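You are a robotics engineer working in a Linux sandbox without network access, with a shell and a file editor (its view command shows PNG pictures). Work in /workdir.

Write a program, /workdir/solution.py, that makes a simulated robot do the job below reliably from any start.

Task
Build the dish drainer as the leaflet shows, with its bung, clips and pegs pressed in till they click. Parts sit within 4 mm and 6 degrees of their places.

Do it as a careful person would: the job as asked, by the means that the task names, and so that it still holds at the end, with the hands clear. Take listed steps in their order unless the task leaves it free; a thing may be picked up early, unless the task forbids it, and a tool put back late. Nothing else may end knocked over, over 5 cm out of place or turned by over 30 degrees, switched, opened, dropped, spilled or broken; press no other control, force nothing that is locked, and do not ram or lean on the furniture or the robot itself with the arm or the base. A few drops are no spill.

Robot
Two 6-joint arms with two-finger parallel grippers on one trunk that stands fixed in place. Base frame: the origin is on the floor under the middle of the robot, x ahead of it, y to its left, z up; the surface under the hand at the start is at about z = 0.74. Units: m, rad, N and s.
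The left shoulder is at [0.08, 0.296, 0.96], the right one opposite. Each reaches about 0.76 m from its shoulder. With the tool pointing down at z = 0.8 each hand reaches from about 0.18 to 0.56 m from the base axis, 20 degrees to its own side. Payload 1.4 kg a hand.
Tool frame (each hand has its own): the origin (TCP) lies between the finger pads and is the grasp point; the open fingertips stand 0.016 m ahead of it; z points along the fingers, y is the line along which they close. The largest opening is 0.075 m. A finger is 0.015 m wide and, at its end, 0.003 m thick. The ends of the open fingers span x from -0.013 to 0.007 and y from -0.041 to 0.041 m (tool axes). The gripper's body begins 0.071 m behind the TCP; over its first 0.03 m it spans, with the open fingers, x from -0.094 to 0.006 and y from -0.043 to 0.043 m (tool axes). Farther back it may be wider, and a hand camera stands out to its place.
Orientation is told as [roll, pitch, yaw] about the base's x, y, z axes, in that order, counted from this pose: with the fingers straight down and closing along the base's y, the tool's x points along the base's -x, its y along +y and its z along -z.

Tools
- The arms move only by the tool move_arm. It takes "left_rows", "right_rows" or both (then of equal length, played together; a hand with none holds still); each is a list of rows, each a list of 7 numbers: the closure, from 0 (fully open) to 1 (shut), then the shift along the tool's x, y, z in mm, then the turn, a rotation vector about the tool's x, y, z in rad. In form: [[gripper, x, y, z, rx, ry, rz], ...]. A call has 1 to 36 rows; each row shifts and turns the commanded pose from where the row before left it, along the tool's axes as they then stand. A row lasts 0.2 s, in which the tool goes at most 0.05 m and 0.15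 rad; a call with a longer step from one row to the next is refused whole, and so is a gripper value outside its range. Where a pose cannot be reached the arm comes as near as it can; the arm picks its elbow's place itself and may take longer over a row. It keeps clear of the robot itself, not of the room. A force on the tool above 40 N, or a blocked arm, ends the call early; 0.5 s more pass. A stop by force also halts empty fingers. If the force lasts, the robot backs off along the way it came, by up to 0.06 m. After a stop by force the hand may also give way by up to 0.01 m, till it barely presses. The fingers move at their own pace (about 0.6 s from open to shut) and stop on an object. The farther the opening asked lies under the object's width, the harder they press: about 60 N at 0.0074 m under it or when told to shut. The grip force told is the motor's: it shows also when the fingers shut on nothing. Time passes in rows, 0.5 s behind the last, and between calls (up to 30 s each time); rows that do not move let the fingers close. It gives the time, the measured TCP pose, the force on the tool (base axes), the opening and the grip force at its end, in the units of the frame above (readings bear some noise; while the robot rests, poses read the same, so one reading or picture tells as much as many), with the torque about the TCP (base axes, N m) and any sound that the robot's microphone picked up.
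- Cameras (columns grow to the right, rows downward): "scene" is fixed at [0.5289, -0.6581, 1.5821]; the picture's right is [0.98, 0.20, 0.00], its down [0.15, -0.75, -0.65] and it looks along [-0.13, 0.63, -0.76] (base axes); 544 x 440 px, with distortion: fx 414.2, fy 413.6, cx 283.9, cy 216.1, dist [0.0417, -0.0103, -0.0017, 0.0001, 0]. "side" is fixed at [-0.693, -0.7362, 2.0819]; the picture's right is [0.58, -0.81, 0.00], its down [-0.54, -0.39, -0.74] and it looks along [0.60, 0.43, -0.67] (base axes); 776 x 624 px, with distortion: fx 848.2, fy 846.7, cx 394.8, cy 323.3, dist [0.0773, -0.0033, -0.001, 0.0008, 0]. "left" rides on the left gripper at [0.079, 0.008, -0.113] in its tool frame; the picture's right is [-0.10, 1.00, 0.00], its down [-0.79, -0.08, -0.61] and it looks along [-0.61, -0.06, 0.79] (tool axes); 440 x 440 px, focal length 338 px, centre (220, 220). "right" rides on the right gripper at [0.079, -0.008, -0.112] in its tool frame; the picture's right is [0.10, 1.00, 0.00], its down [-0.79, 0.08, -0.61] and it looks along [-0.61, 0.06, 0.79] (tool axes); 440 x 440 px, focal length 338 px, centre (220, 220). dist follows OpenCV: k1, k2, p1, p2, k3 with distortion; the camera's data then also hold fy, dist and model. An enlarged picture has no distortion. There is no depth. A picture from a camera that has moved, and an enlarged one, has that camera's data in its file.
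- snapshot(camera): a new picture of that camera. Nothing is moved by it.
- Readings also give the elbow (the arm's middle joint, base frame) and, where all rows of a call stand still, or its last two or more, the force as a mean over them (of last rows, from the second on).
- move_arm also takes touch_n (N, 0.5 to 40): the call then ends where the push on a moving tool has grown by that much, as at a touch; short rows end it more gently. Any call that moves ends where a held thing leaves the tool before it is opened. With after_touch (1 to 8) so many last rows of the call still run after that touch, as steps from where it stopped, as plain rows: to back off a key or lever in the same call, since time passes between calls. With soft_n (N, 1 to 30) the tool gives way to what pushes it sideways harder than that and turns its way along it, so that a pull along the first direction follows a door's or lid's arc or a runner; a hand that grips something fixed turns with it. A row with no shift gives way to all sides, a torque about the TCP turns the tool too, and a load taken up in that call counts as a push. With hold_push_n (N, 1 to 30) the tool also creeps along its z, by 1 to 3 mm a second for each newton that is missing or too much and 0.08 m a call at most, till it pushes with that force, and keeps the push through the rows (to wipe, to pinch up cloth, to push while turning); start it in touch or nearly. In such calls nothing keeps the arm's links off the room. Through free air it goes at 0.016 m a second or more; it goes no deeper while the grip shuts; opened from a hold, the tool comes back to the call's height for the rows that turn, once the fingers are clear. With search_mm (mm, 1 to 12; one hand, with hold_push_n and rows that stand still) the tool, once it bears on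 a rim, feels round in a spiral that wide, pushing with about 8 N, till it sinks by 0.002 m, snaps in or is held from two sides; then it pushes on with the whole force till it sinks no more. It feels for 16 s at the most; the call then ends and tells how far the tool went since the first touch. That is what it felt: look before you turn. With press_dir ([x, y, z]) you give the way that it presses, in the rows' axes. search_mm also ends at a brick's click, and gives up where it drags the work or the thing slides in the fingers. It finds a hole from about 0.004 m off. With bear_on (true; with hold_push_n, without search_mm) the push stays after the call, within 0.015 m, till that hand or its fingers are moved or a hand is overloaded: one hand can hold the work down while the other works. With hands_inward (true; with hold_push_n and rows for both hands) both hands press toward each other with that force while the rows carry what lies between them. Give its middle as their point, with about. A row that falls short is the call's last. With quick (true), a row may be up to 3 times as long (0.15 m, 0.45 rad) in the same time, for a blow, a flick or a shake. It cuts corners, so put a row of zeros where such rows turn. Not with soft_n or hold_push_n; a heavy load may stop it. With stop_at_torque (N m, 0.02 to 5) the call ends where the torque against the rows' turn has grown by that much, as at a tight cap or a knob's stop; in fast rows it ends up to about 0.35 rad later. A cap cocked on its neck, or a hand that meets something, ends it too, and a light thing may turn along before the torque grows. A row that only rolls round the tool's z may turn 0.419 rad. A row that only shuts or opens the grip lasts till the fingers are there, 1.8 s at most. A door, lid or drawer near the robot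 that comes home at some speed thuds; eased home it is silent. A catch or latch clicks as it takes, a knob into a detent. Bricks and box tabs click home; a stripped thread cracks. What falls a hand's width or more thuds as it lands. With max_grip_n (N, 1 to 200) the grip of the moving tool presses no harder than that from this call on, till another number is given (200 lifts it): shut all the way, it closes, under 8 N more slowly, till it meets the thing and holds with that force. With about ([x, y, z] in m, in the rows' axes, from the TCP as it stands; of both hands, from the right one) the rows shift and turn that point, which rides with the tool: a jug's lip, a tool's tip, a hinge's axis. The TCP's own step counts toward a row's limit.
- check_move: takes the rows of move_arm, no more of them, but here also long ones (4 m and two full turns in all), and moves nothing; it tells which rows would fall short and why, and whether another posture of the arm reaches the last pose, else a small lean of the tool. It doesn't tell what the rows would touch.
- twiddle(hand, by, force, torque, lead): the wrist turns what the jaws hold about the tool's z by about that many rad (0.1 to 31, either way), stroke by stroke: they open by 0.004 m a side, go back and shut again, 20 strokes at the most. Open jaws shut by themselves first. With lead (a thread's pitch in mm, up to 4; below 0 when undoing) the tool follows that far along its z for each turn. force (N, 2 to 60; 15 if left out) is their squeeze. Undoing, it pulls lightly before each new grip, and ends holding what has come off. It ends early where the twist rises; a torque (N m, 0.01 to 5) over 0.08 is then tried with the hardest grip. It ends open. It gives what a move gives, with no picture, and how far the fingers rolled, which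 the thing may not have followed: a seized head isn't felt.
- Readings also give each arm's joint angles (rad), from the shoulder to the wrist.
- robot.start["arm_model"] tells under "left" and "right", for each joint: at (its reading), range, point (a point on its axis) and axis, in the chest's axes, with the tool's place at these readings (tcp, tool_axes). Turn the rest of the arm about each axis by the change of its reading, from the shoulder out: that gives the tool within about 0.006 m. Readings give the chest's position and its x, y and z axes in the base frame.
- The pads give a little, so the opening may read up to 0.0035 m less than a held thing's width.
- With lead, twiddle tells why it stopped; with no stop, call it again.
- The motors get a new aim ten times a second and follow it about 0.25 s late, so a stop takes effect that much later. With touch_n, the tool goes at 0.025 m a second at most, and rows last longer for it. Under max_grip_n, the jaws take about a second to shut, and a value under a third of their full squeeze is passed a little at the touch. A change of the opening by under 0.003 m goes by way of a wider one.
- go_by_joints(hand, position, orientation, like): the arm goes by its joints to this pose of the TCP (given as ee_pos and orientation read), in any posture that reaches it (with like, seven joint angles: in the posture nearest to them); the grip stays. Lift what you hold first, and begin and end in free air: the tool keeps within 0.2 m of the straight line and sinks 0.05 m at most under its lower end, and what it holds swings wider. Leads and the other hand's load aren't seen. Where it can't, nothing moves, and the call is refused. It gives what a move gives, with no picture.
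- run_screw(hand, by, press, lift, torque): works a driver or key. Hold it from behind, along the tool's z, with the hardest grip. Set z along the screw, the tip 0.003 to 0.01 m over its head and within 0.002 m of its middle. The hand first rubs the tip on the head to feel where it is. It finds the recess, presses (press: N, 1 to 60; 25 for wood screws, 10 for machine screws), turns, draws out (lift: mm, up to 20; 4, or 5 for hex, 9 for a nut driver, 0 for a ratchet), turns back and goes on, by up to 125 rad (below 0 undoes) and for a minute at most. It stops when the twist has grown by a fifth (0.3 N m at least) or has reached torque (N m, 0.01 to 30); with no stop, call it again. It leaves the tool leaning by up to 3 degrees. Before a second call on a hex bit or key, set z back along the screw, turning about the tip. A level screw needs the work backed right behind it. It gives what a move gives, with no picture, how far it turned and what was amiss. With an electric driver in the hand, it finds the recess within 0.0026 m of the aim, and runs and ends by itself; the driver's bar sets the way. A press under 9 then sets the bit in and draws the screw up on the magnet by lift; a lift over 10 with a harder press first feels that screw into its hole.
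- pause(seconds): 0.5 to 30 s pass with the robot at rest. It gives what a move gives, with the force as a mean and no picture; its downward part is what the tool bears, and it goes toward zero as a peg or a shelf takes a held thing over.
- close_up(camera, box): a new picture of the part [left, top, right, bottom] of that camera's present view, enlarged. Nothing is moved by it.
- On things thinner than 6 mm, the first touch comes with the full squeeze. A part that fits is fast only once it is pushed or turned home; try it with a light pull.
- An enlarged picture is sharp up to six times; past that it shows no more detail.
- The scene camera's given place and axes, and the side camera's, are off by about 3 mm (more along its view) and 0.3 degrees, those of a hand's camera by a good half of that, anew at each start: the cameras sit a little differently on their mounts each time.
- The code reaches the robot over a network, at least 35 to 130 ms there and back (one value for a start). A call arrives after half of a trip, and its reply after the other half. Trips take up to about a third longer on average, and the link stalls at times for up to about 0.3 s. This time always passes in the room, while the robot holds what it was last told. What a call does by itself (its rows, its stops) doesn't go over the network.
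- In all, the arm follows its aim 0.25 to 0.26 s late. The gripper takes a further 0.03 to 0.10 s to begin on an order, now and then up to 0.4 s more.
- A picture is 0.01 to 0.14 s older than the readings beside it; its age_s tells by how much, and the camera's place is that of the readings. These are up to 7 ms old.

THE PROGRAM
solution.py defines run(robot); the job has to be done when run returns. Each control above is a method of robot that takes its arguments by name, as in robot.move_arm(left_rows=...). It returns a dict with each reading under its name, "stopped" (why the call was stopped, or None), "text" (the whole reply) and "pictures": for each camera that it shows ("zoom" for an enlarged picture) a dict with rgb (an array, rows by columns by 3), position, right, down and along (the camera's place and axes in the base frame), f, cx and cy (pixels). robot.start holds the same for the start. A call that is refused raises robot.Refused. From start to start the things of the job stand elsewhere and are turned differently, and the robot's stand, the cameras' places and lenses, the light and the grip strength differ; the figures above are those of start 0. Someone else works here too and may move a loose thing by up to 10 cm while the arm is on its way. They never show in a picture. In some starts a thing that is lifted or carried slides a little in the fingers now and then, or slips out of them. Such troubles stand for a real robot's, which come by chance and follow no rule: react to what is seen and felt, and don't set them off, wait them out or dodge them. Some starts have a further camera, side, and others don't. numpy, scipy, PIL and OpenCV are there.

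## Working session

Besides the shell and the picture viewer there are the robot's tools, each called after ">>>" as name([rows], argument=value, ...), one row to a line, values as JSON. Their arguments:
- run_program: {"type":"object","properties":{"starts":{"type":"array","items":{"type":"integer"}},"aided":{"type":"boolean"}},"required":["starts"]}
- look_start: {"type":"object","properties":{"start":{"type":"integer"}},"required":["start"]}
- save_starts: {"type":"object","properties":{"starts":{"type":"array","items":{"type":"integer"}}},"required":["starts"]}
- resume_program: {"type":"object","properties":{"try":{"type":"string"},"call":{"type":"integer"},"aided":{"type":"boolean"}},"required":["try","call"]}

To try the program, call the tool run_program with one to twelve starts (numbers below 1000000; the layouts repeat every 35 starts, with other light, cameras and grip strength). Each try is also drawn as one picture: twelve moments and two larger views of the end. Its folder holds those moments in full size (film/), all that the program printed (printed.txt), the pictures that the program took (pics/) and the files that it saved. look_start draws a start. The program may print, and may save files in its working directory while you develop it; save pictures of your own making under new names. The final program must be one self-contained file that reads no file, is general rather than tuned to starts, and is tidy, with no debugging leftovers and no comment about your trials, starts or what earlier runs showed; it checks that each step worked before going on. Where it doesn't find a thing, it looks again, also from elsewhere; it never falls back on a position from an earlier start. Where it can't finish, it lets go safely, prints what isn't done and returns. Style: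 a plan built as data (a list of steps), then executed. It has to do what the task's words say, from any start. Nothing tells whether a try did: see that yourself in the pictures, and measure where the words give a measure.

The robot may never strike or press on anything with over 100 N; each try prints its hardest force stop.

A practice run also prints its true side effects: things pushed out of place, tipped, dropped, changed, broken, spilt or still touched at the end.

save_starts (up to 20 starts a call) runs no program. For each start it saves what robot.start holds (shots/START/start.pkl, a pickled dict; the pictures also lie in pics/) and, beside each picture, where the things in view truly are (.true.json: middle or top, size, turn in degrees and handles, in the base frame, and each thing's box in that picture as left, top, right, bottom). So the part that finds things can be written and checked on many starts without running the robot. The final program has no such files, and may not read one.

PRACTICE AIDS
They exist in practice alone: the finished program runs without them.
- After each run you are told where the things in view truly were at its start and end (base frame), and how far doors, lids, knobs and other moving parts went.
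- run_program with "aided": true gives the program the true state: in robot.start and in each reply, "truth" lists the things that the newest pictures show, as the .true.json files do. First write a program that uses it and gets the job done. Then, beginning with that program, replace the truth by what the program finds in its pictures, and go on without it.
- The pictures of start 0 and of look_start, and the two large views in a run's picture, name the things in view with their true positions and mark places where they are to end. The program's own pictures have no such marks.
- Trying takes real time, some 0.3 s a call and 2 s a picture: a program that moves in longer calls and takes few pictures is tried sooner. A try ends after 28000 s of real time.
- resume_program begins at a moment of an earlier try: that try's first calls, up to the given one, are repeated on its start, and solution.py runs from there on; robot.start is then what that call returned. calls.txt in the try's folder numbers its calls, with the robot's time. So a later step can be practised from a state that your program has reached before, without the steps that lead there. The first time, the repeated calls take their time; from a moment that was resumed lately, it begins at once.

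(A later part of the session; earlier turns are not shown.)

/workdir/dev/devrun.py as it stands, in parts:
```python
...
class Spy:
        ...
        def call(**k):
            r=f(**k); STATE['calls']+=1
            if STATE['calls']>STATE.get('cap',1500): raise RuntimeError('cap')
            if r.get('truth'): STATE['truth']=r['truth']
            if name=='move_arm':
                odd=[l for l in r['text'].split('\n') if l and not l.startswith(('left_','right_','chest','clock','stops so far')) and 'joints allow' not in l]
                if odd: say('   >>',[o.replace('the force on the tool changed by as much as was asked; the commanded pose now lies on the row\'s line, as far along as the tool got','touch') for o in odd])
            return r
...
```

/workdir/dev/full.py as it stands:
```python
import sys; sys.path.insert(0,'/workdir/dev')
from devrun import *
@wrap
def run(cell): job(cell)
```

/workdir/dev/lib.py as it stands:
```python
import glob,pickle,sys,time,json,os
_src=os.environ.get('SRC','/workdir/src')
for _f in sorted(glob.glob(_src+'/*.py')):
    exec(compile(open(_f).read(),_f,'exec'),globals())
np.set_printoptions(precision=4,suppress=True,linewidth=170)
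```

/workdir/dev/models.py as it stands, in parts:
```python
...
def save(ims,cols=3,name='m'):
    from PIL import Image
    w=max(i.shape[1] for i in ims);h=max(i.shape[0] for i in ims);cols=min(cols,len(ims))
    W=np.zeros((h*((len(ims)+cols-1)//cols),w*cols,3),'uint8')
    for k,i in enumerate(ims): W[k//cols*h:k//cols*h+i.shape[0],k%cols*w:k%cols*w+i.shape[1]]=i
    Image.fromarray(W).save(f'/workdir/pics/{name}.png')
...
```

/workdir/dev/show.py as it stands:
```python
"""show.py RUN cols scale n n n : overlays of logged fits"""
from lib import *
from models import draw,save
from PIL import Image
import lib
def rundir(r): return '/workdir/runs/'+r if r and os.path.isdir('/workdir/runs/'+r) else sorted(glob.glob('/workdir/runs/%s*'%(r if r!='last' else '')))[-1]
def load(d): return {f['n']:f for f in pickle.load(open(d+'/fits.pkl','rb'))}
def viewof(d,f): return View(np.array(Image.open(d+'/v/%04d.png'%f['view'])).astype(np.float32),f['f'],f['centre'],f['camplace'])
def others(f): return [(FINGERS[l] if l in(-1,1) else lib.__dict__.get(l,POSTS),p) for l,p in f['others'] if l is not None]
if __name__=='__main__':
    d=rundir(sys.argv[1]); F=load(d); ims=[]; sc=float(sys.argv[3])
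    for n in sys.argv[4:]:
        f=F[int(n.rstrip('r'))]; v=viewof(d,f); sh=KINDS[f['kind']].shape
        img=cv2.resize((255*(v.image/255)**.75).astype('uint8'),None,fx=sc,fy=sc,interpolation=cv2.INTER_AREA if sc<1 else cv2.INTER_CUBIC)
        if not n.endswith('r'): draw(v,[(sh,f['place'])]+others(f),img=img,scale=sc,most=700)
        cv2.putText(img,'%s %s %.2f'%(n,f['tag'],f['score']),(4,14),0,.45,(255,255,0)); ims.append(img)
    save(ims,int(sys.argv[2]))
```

>>> run_program(starts=[14,25,52,57])

```text
start 14: the program ran to its end; ended at 965 s after 734 calls; force stops 0; side effects: none; picture: runs/038_start14/film.png
truly, at the start (base frame, m): rack side middle [0.481, -0.258, 0.808], turned -92.0 degrees; rack side middle [0.478, -0.323, 0.808], turned -92.0 degrees; rack rod middle [0.4, 0.32, 0.761], turned -83.0 degrees; rack rod middle [0.44, 0.325, 0.761], turned -83.0 degrees; rack rod middle [0.48, 0.33, 0.761], turned -83.0 degrees; rack rod middle [0.518, 0.334, 0.761], turned -83.0 degrees; rack rod middle [0.559, 0.339, 0.761], turned -83.0 degrees; rack rod middle [0.599, 0.344, 0.761], turned -83.0 degrees; rack rod middle [0.727, 0.356, 0.75], turned 165.0 degrees; cutlery pot middle [0.491, -0.489, 0.782], turned -32.0 degrees; pot divider middle [0.316, -0.377, 0.798], turned -92.0 degrees; drain bung middle [0.361, -0.181, 0.752], turned 127.0 degrees; long clip middle [0.307, 0.198, 0.749], turned 179.0 degrees; handle clip middle [0.305, 0.069, 0.765], turned -34.0 degrees; long clip middle [0.28, -0.161, 0.749], turned -28.0 degrees; handle clip middle [0.369, -0.109, 0.765], turned -180.0 degrees
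truly, at the end (base frame, m): rack side middle [0.509, -0.12, 0.805], turned -90.0 degrees; rack side middle [0.509, 0.09, 0.805], turned -90.0 degrees; rack rod middle [0.4, 0.32, 0.761], turned -83.0 degrees; rack rod middle [0.44, 0.325, 0.761], turned -83.0 degrees; rack rod middle [0.48, 0.33, 0.761], turned -83.0 degrees; rack rod middle [0.518, 0.334, 0.761], turned -83.0 degrees; rack rod middle [0.559, 0.339, 0.761], turned -83.0 degrees; rack rod middle [0.599, 0.344, 0.761], turned -83.0 degrees; rack rod middle [0.727, 0.356, 0.75], turned 165.0 degrees; cutlery pot middle [0.51, 0.13, 0.787], turned -90.0 degrees; pot divider middle [0.411, 0.085, 0.764], turned -57.0 degrees; drain bung middle [0.361, -0.181, 0.752], turned 127.0 degrees; long clip middle [0.471, -0.12, 0.795], turned 90.0 degrees; handle clip middle [0.564, 0.04, 0.752], turned -91.0 degrees; long clip middle [0.478, -0.089, 0.752], turned 89.0 degrees; handle clip middle [0.369, -0.109, 0.765], turned -180.0 degrees

start 25: the program ran to its end; ended at 1521 s after 1101 calls; force stops 0; side effects: none; picture: runs/038_start25/film.png
truly, at the start (base frame, m): rack side middle [0.408, -0.218, 0.808], turned -101.0 degrees; rack side middle [0.396, -0.282, 0.808], turned -101.0 degrees; rack rod middle [0.295, 0.414, 0.761], turned -91.0 degrees; rack rod middle [0.335, 0.413, 0.761], turned -91.0 degrees; rack rod middle [0.375, 0.412, 0.761], turned -91.0 degrees; rack rod middle [0.413, 0.411, 0.761], turned -91.0 degrees; rack rod middle [0.455, 0.41, 0.761], turned -91.0 degrees; rack rod middle [0.495, 0.409, 0.761], turned -91.0 degrees; rack rod middle [0.628, 0.432, 0.75], turned 45.0 degrees; cutlery pot middle [0.222, -0.036, 0.782], turned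 85.0 degrees; pot divider middle [0.227, -0.31, 0.798], turned -101.0 degrees; drain bung middle [0.233, -0.114, 0.752], turned -157.0 degrees; long clip middle [0.219, 0.193, 0.749], turned -3.0 degrees; handle clip middle [0.273, 0.203, 0.765], turned -11.0 degrees; long clip middle [0.176, 0.16, 0.749], turned -10.0 degrees; handle clip middle [0.236, 0.062, 0.765], turned 35.0 degrees
truly, at the end (base frame, m): rack side middle [0.409, 0.19, 0.805], turned -90.0 degrees; rack side middle [0.41, -0.02, 0.805], turned -90.0 degrees; rack rod middle [0.295, 0.414, 0.761], turned -91.0 degrees; rack rod middle [0.335, 0.413, 0.761], turned -91.0 degrees; rack rod middle [0.375, 0.412, 0.761], turned -91.0 degrees; rack rod middle [0.413, 0.411, 0.761], turned -91.0 degrees; rack rod middle [0.454, 0.41, 0.761], turned -92.0 degrees; rack rod middle [0.494, 0.409, 0.761], turned -91.0 degrees; rack rod middle [0.628, 0.432, 0.75], turned 45.0 degrees; cutlery pot middle [0.222, -0.036, 0.782], turned 85.0 degrees; pot divider middle [0.227, -0.31, 0.798], turned -101.0 degrees; drain bung middle [0.233, -0.114, 0.752], turned -157.0 degrees; long clip middle [0.372, -0.02, 0.795], turned -90.0 degrees; handle clip middle [0.468, 0.3, 0.76], turned 169.0 degrees; long clip middle [0.176, 0.16, 0.749], turned -10.0 degrees; handle clip middle [0.207, 0.047, 0.747], turned -153.0 degrees
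RuntimeError: cap

start 52: the program ran to its end; ended at 1057 s after 730 calls; force stops 1, the hardest at 40 N; side effects: none; picture: runs/038_start52/film.png
truly, at the start (base frame, m): rack side middle [0.383, -0.338, 0.808], turned -92.0 degrees; rack side middle [0.381, -0.403, 0.808], turned -92.0 degrees; rack rod middle [0.226, 0.265, 0.761], turned -90.0 degrees; rack rod middle [0.181, 0.312, 0.746], turned 90.0 degrees; rack rod middle [0.306, 0.265, 0.761], turned -90.0 degrees; rack rod middle [0.344, 0.265, 0.761], turned -90.0 degrees; rack rod middle [0.63, 0.337, 0.746], turned -63.0 degrees; rack rod middle [0.426, 0.265, 0.761], turned -90.0 degrees; rack rod middle [0.466, 0.265, 0.761], turned -90.0 degrees; cutlery pot middle [0.198, -0.129, 0.782], turned -7.0 degrees; pot divider middle [0.219, -0.458, 0.798], turned -92.0 degrees; drain bung middle [0.251, -0.241, 0.752], turned 167.0 degrees; long clip middle [0.193, 0.052, 0.749], turned 1.0 degrees; handle clip middle [0.243, 0.065, 0.765], turned -4.0 degrees; long clip middle [0.226, -0.047, 0.749], turned -91.0 degrees; handle clip middle [0.264, -0.13, 0.765], turned -13.0 degrees
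truly, at the end (base frame, m): rack side middle [0.411, 0.04, 0.805], turned -90.0 degrees; rack side middle [0.41, -0.17, 0.805], turned -90.0 degrees; rack rod middle [0.226, 0.265, 0.761], turned -90.0 degrees; rack rod middle [0.181, 0.312, 0.746], turned 90.0 degrees; rack rod middle [0.306, 0.265, 0.761], turned -90.0 degrees; rack rod middle [0.344, 0.265, 0.761], turned -90.0 degrees; rack rod middle [0.63, 0.337, 0.746], turned -63.0 degrees; rack rod middle [0.426, 0.265, 0.761], turned -90.0 degrees; rack rod middle [0.466, 0.265, 0.761], turned -90.0 degrees; cutlery pot middle [0.41, 0.08, 0.787], turned 90.0 degrees; pot divider middle [0.409, 0.08, 0.799], turned -90.0 degrees; drain bung middle [0.251, -0.241, 0.752], turned 167.0 degrees; long clip middle [0.193, 0.051, 0.749], turned 1.0 degrees; handle clip middle [0.465, 0.04, 0.881], turned 91.0 degrees; long clip middle [0.372, -0.17, 0.795], turned -90.0 degrees; handle clip middle [0.264, -0.13, 0.765], turned -13.0 degrees

start 57: the program ran to its end; ended at 1052 s after 710 calls; force stops 0; side effects: none; picture: runs/038_start57/film.png
truly, at the start (base frame, m): rack side middle [0.547, -0.193, 0.808], turned -86.0 degrees; rack side middle [0.552, -0.258, 0.808], turned -86.0 degrees; rack rod middle [0.348, 0.358, 0.761], turned -91.0 degrees; rack rod middle [0.388, 0.357, 0.761], turned -91.0 degrees; rack rod middle [0.428, 0.357, 0.761], turned -91.0 degrees; rack rod middle [0.466, 0.356, 0.761], turned -91.0 degrees; rack rod middle [0.508, 0.356, 0.761], turned -91.0 degrees; rack rod middle [0.548, 0.355, 0.761], turned -91.0 degrees; rack rod middle [0.758, 0.322, 0.746], turned 64.0 degrees; cutlery pot middle [0.35, -0.213, 0.79], turned 24.0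 degrees; pot divider middle [0.397, -0.329, 0.798], turned -86.0 degrees; drain bung middle [0.378, -0.11, 0.752], turned -168.0 degrees; long clip middle [0.337, 0.118, 0.749], turned -8.0 degrees; handle clip middle [0.421, 0.152, 0.765], turned -1.0 degrees; long clip middle [0.368, -0.01, 0.749], turned 0.0 degrees; handle clip middle [0.422, -0.009, 0.765], turned 21.0 degrees
truly, at the end (base frame, m): rack side middle [0.56, -0.07, 0.805], turned -90.0 degrees; rack side middle [0.56, 0.14, 0.805], turned -90.0 degrees; rack rod middle [0.348, 0.358, 0.761], turned -91.0 degrees; rack rod middle [0.388, 0.357, 0.761], turned -91.0 degrees; rack rod middle [0.428, 0.357, 0.761], turned -91.0 degrees; rack rod middle [0.466, 0.356, 0.761], turned -91.0 degrees; rack rod middle [0.508, 0.356, 0.761], turned -91.0 degrees; rack rod middle [0.548, 0.355, 0.761], turned -91.0 degrees; rack rod middle [0.758, 0.322, 0.746], turned 64.0 degrees; cutlery pot middle [0.559, 0.181, 0.787], turned 90.0 degrees; pot divider middle [0.559, 0.181, 0.799], turned 90.0 degrees; drain bung middle [0.378, -0.11, 0.752], turned -168.0 degrees; long clip middle [0.337, 0.118, 0.749], turned -8.0 degrees; handle clip middle [0.614, 0.14, 0.881], turned 90.0 degrees; long clip middle [0.522, -0.07, 0.795], turned -90.0 degrees; handle clip middle [0.422, -0.009, 0.765], turned 21.0 degrees
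```

```bash
cd /workdir; for s in 14 25 52 57; do echo "## $s"; grep -a "TROUBLE\|GAVE\|missing\|DROP\|DONE\|=====\|Error\|confirm.*True\|stopped" runs/038_start$s/log.txt | awk -F'[][]' '$2>60' | sed 's/  */ /g; s/\. / /g; s/\.\]/]/g; s/TROUBLE/T:/; s/=====/=/; s/confirm/c/; s/ True merit//; s/ lean.* \(relay\|handover\)/ \1/; s/ lean [0-9]* $//' | cut -c1-90 | tr '\n' '|'; echo; done
```

```text
## 14
[75] c rod6 1.73 [728 362 746] up [0 0 1] h 7|[77] c handle_clip1 1.83 [298 70 764] up [0 0 1] h 0|[134] c long_clip1 1.66 [297 199 748] up [0 0 1] h 0|[134] missing []|[134] = peg3 right cost 0.6 [ 0 0 60]|[149] DROP peg3|[152] T: the peg is not in the hand|[214] c peg3 1.14 [ 526 -270 747] up [-1 0 -0] h 16|[214] missing []|[214] = peg2 right cost 0.6 [ 0 0 60]|[241] DONE peg|[241] = side1 right cost 2.0 [30 0 75]|[276] DONE side|[276] = side0 right cost 0.9 [30 0 94]|[321] DONE side|[321] = long_clip0 right cost 1.2 [ 0 0 17]|[331] DROP long_clip0|[334] T: the long clip is not in the hand|[345] c long_clip0 1.05 [ 508 -226 747] up [0 1 0] h 7|[345] missing []|[345] = long_clip1 right cost 1.5 [ 0 0 17]|[376] DONE long clip|[376] = handle_clip1 left cost 1.6 [ 0 0 18]|[388] DROP handle_clip1|[391] T: the handle clip is not in the hand|[400] c handle_clip1 1.84 [561 49 747] up [ 0 1 -0.1] h 7|[400] missing []|[400] T: no handle clip is within reach|[410] missing []|[410] T: no handle clip is within reach|[420] missing []|[420] T: no handle clip is within reach|[430] missing []|[430] T: no handle clip is within reach|[440] missing []|[440] T: no handle clip is within reach|[450] missing []|[450] T: no handle clip is within reach|[450] GAVE UP handle clip no handle clip is within reach|[450] = pot0 right cost 2.4 [ 0 0 70]|[483] DONE pot|[483] = divider0 left cost 3.5 [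 0 13 94]|[494] DROP divider0|[497] T: the divider is not in the hand|[535] c divider0 1.26 [ 231 -317 790] up [0 0 1] h 0|[535] missing []|[535] = divider0 right cost 7.5 [ 0 -13 32] handover|[540] T: the divider has to be taken another way|[547] missing []|[547] = divider0 left cost 2.0 [ 0 13 94]|[564] T: the divider is not in the hand|[566] >> ['stopped in row 34 (left hand): touch']|[646] c divider0 1.25 [218 41 790] up [0 0 1] h 0|[646] missing []|[646] = divider0 left cost 1.2 [ 0 0 94]|[650] T: the divider is not where it was|[677] c divider0 1.12 [219 201 790] up [0 0 1] h 0|[677] missing []|[677] = divider0 left cost 1.4 [ 0 0 94]|[680] T: the divider is not where it was|[705] c divider0 1.26 [218 231 790] up [0 0 1] h 0|[705] missing []|[705] = divider0 left cost 1.4 [ 0 0 94]|[708] T: the divider has to be taken another way|[715] missing []|[715] = divider0 left cost 1.3 [ 0 0 94]|[729] T: the divider is not in the hand|[729] GAVE UP divider the divider is not in the hand|[731] >> ['stopped in row 36 (left hand): touch']|
## 25
[64] c rod6 1.60 [628 433 747] up [0 0 1] h 7|[64] missing []|[64] = peg2 right cost 0.5 [ 0 0 60]|[74] DROP peg2|[77] T: the peg is not in the hand|[220] missing ['peg2']|[220] = peg3 right cost 0.5 [ 0 0 60]|[248] DONE peg|[248] = side0 right cost 2.9 [30 0 75]|[283] DONE side|[283] = side1 right cost 0.7 [30 0 94]|[295] DROP side1|[298] T: the side is not in the hand|[308] c side1 1.57 [260 42 800] up [0 0 1] h 7|[308] missing ['peg2']|[308] = side1 left cost 0.9 [30 0 94]|[363] DONE side|[363] = long_clip0 right cost 2.0 [ 0 0 17]|[375] DROP long_clip0|[378] T: the long clip is not in the hand|[387] c long_clip0 2.13 [385 152 748] up [0 1 0] h 7|[387] missing ['peg2']|[387] = long_clip0 left cost 8.1 [-42 3 13] handover|[437] DONE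 long clip|[437] = handle_clip0 left cost 1.4 [ 0 0 18]|[448] DROP handle_clip0|[451] T: the handle clip is not in the hand|[544] c handle_clip0 1.73 [206 49 747] up [ 0 1 -0.1] h 7|[544] missing ['peg2']|[544] = handle_clip1 left cost 5.8 [ 0 0 43] relay|[548] T: the handle clip is not where it was|[638] missing ['peg2', 'handle_clip1']|[638] T: no handle clip is within reach|[658] c handle_clip0 1.83 [206 52 747] up [ 0 1 -0.1] h 0|[764] missing ['peg2', 'handle_clip1']|[764] T: no handle clip is within reach|[783] c handle_clip0 1.57 [206 48 747] up [ 0 1 -0.1] h 0|[887] missing ['peg2', 'handle_clip1']|[887] T: no handle clip is within reach|[907] c handle_clip0 1.84 [206 48 747] up [ 0 1 -0.1] h 0|[1028] missing ['peg2', 'handle_clip1']|[1028] T: no handle clip is within reach|[1047] c handle_clip0 1.80 [206 48 747] up [ 0 1 -0.1] h 0|
## 52
[63] c rod5 1.85 [629 337 746] up [0 0 1] h 0|[72] c pot0 1.85 [ 190 -120 782] up [0 0 1] h 7|[73] c bung0 1.91 [ 249 -240 752] up [0 0 1] h 0|[74] c handle_clip0 1.69 [242 66 764] up [0 0 1] h 0|[75] c handle_clip1 1.56 [ 262 -132 764] up [0 0 1] h 0|[76] c long_clip0 1.67 [193 50 749] up [0 0 1] h 0|[77] c long_clip1 1.67 [227 -47 749] up [0 0 1] h 0|[88] c rod6 1.81 [179 314 746] up [0 0 1] h 0|[88] missing []|[88] = peg3 right cost 0.5 [ 0 0 60]|[98] DROP peg3|[101] T: the peg is not in the hand|[198] c peg3 1.16 [ 218 -445 791] up [0 0 1] h 7|[198] missing []|[198] = peg3 right cost 0.5 [ 0 0 60]|[202] T: the peg is not where it was|[214] c peg3 1.15 [ 218 -446 791] up [0 0 1] h 7|[214] missing []|[214] = peg2 right cost 0.5 [ 0 0 60]|[241] DONE peg|[241] = side0 right cost 1.0 [30 0 75]|[246] >> ['stopped in row 6 (right hand): the force on the tool passed its limit at 40 N (|[254] T: the side is not gripped|[263] c holder0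 1.52 [ 375 -410 804] up [0 0 1] h 0|[266] missing []|[266] = side0 right cost 1.0 [30 0 75]|[302] DONE side|[302] = side1 right cost 0.6 [30 0 94]|[334] DONE side|[334] = long_clip1 right cost 5.0 [20 0 18] relay|[355] = long_clip1 right cost 1.4 [ 0 0 17]|[365] DROP long_clip1|[368] T: the long clip is not in the hand|[405] c long_clip1 1.71 [326 -13 749] up [-0 0 -1] h 7|[405] missing []|[405] = long_clip1 left cost 9.1 [-42 0 7] handover|[461] DONE long clip|[461] = handle_clip0 left cost 1.4 [ 0 0 18]|[472] DROP handle_clip0|[475] T: the handle clip is not in the hand|[485] c handle_clip0 1.69 [475 -72 747] up [ 0 1 -0.1] h 7|[485] missing []|[485] = handle_clip0 left cost 9.9 [29 3 27] handover|[498] T: the handle clip is not gripped|[509] c handle_clip0 1.73 [476 -75 747] up [ 0 1 -0.1] h 7|[509] missing []|[509] T: no handle clip is within reach|[519] missing []|[519] = handle_clip0 right cost 9.4 [-29 3 27] handover|[549] T: the handle clip is not in the hand|[550] >> ['stopped in row 1 (left hand): the held thing left the tool; the commanded pose |[551] T: the left arm was stopped on its way|[566] c handle_clip0 1.69 [ 348 -128 747] up [ 0 1 -0.1] h 7|[566] missing []|[566] = handle_clip0 left cost 8.9 [29 1 27] handover|[621] DONE handle clip|[621] = pot0 left cost 1.7 [-26 22 73]|[651] DONE pot|[651] = divider0 right cost 3.3 [ 0 -13 94]|[663] DROP divider0|[666] T: the divider is not in the hand|[678] c divider0 1.48 [211 74 742] up [-1 0 0] h 7|[678] missing []|[678] = divider0 right cost 7.2 [ 6 0 35] handover|[730] DONE divider|
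## 57
[64] DROP peg3|[67] T: the peg is not in the hand|[205] c peg3 1.22 [710 -33 747] up [-1 0 -0] h 7|[205] missing []|[205] = peg2 right cost 0.8 [ 0 0 60]|[232] DONE peg|[232] = side1 right cost 10.5 [30 0 75] relay|[254] = side1 right cost 7.2 [-35 0 33]|[290] DONE side|[290] = side0 right cost 1.4 [30 0 75]|[302] DROP side0|[305] T: the side is not in the hand|[321] missing []|[321] = side0 right cost 2.4 [30 0 75]|[324] T: the side is not where it was|[337] missing []|[337] = side0 right cost 1.4 [30 0 75]|[349] T: the side is not gripped|[362] missing []|[362] = side0 right cost 2.5 [30 0 75]|[365] T: the side is not where it was|[394] c side0 1.67 [390 -65 800] up [0 0 1] h 7|[394] missing []|[394] = side0 right cost 2.4 [30 0 94]|[428] DONE side|[428] = long_clip0 right cost 1.3 [ 0 0 17]|[438] DROP long_clip0|[441] T: the long clip is not in the hand|[451] c long_clip0 1.37 [ 487 -131 749] up [0 0 1] h 7|[451] missing []|[451] = long_clip0 right cost 2.6 [20 0 18]|[485] DONE long clip|[485] = handle_clip0 left cost 1.7 [ 0 0 20]|[496] DROP handle_clip0|[499] T: the handle clip is not in the hand|[508] c handle_clip0 1.09 [605 183 764] up [0 0 1] h 7|[508] missing []|[508] = handle_clip0 left cost 7.2 [-22 0 42] relay|[529] = handle_clip0 left cost 1.6 [ 0 0 18]|[562] DONE handle clip|[562] = pot0 left cost 1.3 [ 0 0 70]|[594] DONE pot|[594] = divider0 right cost 13.7 [ 0 0 48] handover|[622] DROP divider0|[625] T: the divider is not in the hand|[635] c divider0 2.29 [463 88 742] up [-1 0 0] h 7|[635] missing []|[635] = divider0 left cost 1.7 [ 6 0 15] relay|[645] T: the divider is not held fit to be seated|[647] >> ['stopped in row 20 (left hand): touch']|[659] c divider0 2.09 [340 -42 742] up [-1 0 0] h 0|[659] missing []|[659] = divider0 right cost 11.5 [ 6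 0 55] handover|[710] DONE divider|
```

```bash
cd /workdir && cp dev/full.py solution.py; for s in 14:152:175 25:77:100 52:101:120 57:67:85; do IFS=: read a b c <<<$s; echo "## $a"; grep -a -B2 "confirm peg" runs/038_start$a/log.txt | awk -F'[][]' -v b=$b -v c=$c '$2>=b&&$2<=c' | grep -a "fit\|confirm" | sed 's/  */ /g; s/\. / /g; s/sur [0-9.]* //; s/\(e[01]\.[0-9]*\).*/\1/' | tr '\n' ' ' | cut -c1-900; echo; done; sed -n 153,158p runs/038_start14/calls.txt
```

```text
## 14
[160] fit 119 scene peg3 0.12 198 e0.10 [162] fit 120 scene peg3 0.00 0 e0.29 [162] confirm peg3 False merit 0.00 [ 350 -327 747.] up [-1 0 -0.] h 7 [163] fit 121 scene peg3 0.00 0 e0.43 [163] confirm peg3 False merit 0.00 [ 353 -326 747.] up [-1 0 -0.] h 7 [164] fit 122 scene peg3 0.14 283 e0.09 [164] confirm peg3 False merit 0.00 [ 386 -398 747.] up [-1 0 -0.] h 10 [165] fit 123 scene peg3 0.17 291 e0.00 [165] confirm peg3 False merit 0.00 [ 386 -398 747.] up [-1 0 -0.] h 13 [166] fit 125 side peg3 0.11 319 e0.25 [168] fit 126 side peg3 0.15 212 e0.11 [168] confirm peg3 False merit 0.00 [ 387 -398 747.] up [-1 0 -0.] h 19 [170] fit 128 scene peg3 0.12 197 e0.03 [172] fit 129 scene peg3 0.07 90 e0.00 [172] confirm peg3 False merit 0.00 [ 350 -327 747.] up [-1 0 -0.] h 7 [173] fit 130 scene peg3 0.33 72 e0.31 [173] confirm peg3 False merit 0.00 [ 353 -326 747.] up [-1 0 -0.] h 7 [174] fi

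## 25
[90] fit 68 right holder0 0.00 0 e0.00 [92] fit 69 right peg2 0.39 410 e0.09 [92] confirm peg2 False merit 0.00 [317 338 747.] up [-1 0 -0.] h 7 [93] fit 70 right peg2 0.49 267 e0.22 [93] confirm peg2 False merit 0.00 [317 338 747.] up [-1 0 -0.] h 7 [94] fit 71 right peg2 0.46 110 e0.07 [94] confirm peg2 False merit 0.00 [350 336 747.] up [-1 0 -0.] h 7 [95] fit 72 right peg2 0.34 393 e0.20 [95] confirm peg2 False merit 0.00 [359 336 747.] up [-1 0 -0.] h 7 

## 52
[109] fit 90 scene peg3 0.19 155 e0.13 [111] fit 91 scene peg3 0.68 242 e0.03 [111] confirm peg3 False merit 0.00 [ 429 -354 747.] up [-1 0 -0.] h 7 [112] fit 92 scene peg3 0.77 94 e0.21 [112] confirm peg3 False merit 0.00 [ 431 -354 747.] up [-1 0 -0.] h 7 [113] fit 93 scene peg3 0.83 189 e0.16 [113] confirm peg3 False merit 0.00 [ 426 -418 747.] up [-1 0 -0.] h 7 [114] fit 94 scene peg3 0.88 94 e0.17 [114] confirm peg3 False merit 0.00 [ 425 -418 747.] up [-1 0 -0.] h 7 [115] fit 96 side peg3 0.14 228 e0.00 [117] fit 97 side peg3 0.41 416 e0.09 [117] confirm peg3 False merit 0.00 [ 441 -289 747.] up [-1 0 -0.] h 7 [118] fit 98 side peg3 0.33 287 e0.27 [118] confirm peg3 False merit 0.00 [ 443 -289 747.] up [-1 0 -0.] h 7 [119] fit 99 side peg3 0.63 394 e0.18 [119] confirm peg3 False merit 0.00 [ 440 -352 747.] up [-1 0 -0.] h 10 [120] fit 100 side peg3 0.73 303 e0.09 [120] confirm peg3

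## 57
[75] fit 62 scene peg3 0.09 184 e0.00 [77] fit 63 scene peg3 0.20 353 e0.00 [77] confirm peg3 False merit 0.00 [ 650 -329 747.] up [-1 0 -0.] h 7 [78] fit 64 scene peg3 0.18 380 e0.00 [78] confirm peg3 False merit 0.00 [ 650 -329 747.] up [-1 0 -0.] h 7 [79] fit 65 scene peg3 0.39 299 e0.11 [79] confirm peg3 False merit 0.00 [ 645 -233 747.] up [-1 0 -0.] h 7 [80] fit 66 scene peg3 0.40 265 e0.09 [80] confirm peg3 False merit 0.00 [ 645 -236 747.] up [-1 0 -0.] h 7 [84] fit 71 right peg3 0.11 207 e0.19 

153 202.1 s move_arm
154 202.2 s close_up
155 202.4 s close_up
156 202.7 s close_up
157 202.8 s close_up
158 203.1 s close_up
```

```bash
cd /workdir && cat > dev/mv.py <<'E'
"""mv.py cols size run:call[:cam] ... : the logged view nearest after a call"""
from show import *
S=int(sys.argv[2]); ims=[]
for a in sys.argv[3:]:
    r,c,*k=a.split(':'); d=rundir(r); F=[f for f in load(d).values() if f['call']>=int(c) and (not k or k[0] in (f['cam'],f['kind']))][0]
    v=viewof(d,F); sc=S/v.size.max(); img=cv2.resize((255*(v.image/255)**.75).astype('uint8'),None,fx=sc,fy=sc,interpolation=cv2.INTER_AREA)
    cv2.putText(img,'%s %d %s'%(r[-7:],F['call'],F['tag']),(4,14),0,.45,(255,255,0)); ims.append(img)
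save(ims,int(sys.argv[1]))
E
cd dev && python mv.py 2 660 038_start14:153:tray 038_start25:78:tray 038_start52:102:tray 038_start57:68:tray
```

```text
(no output)
```

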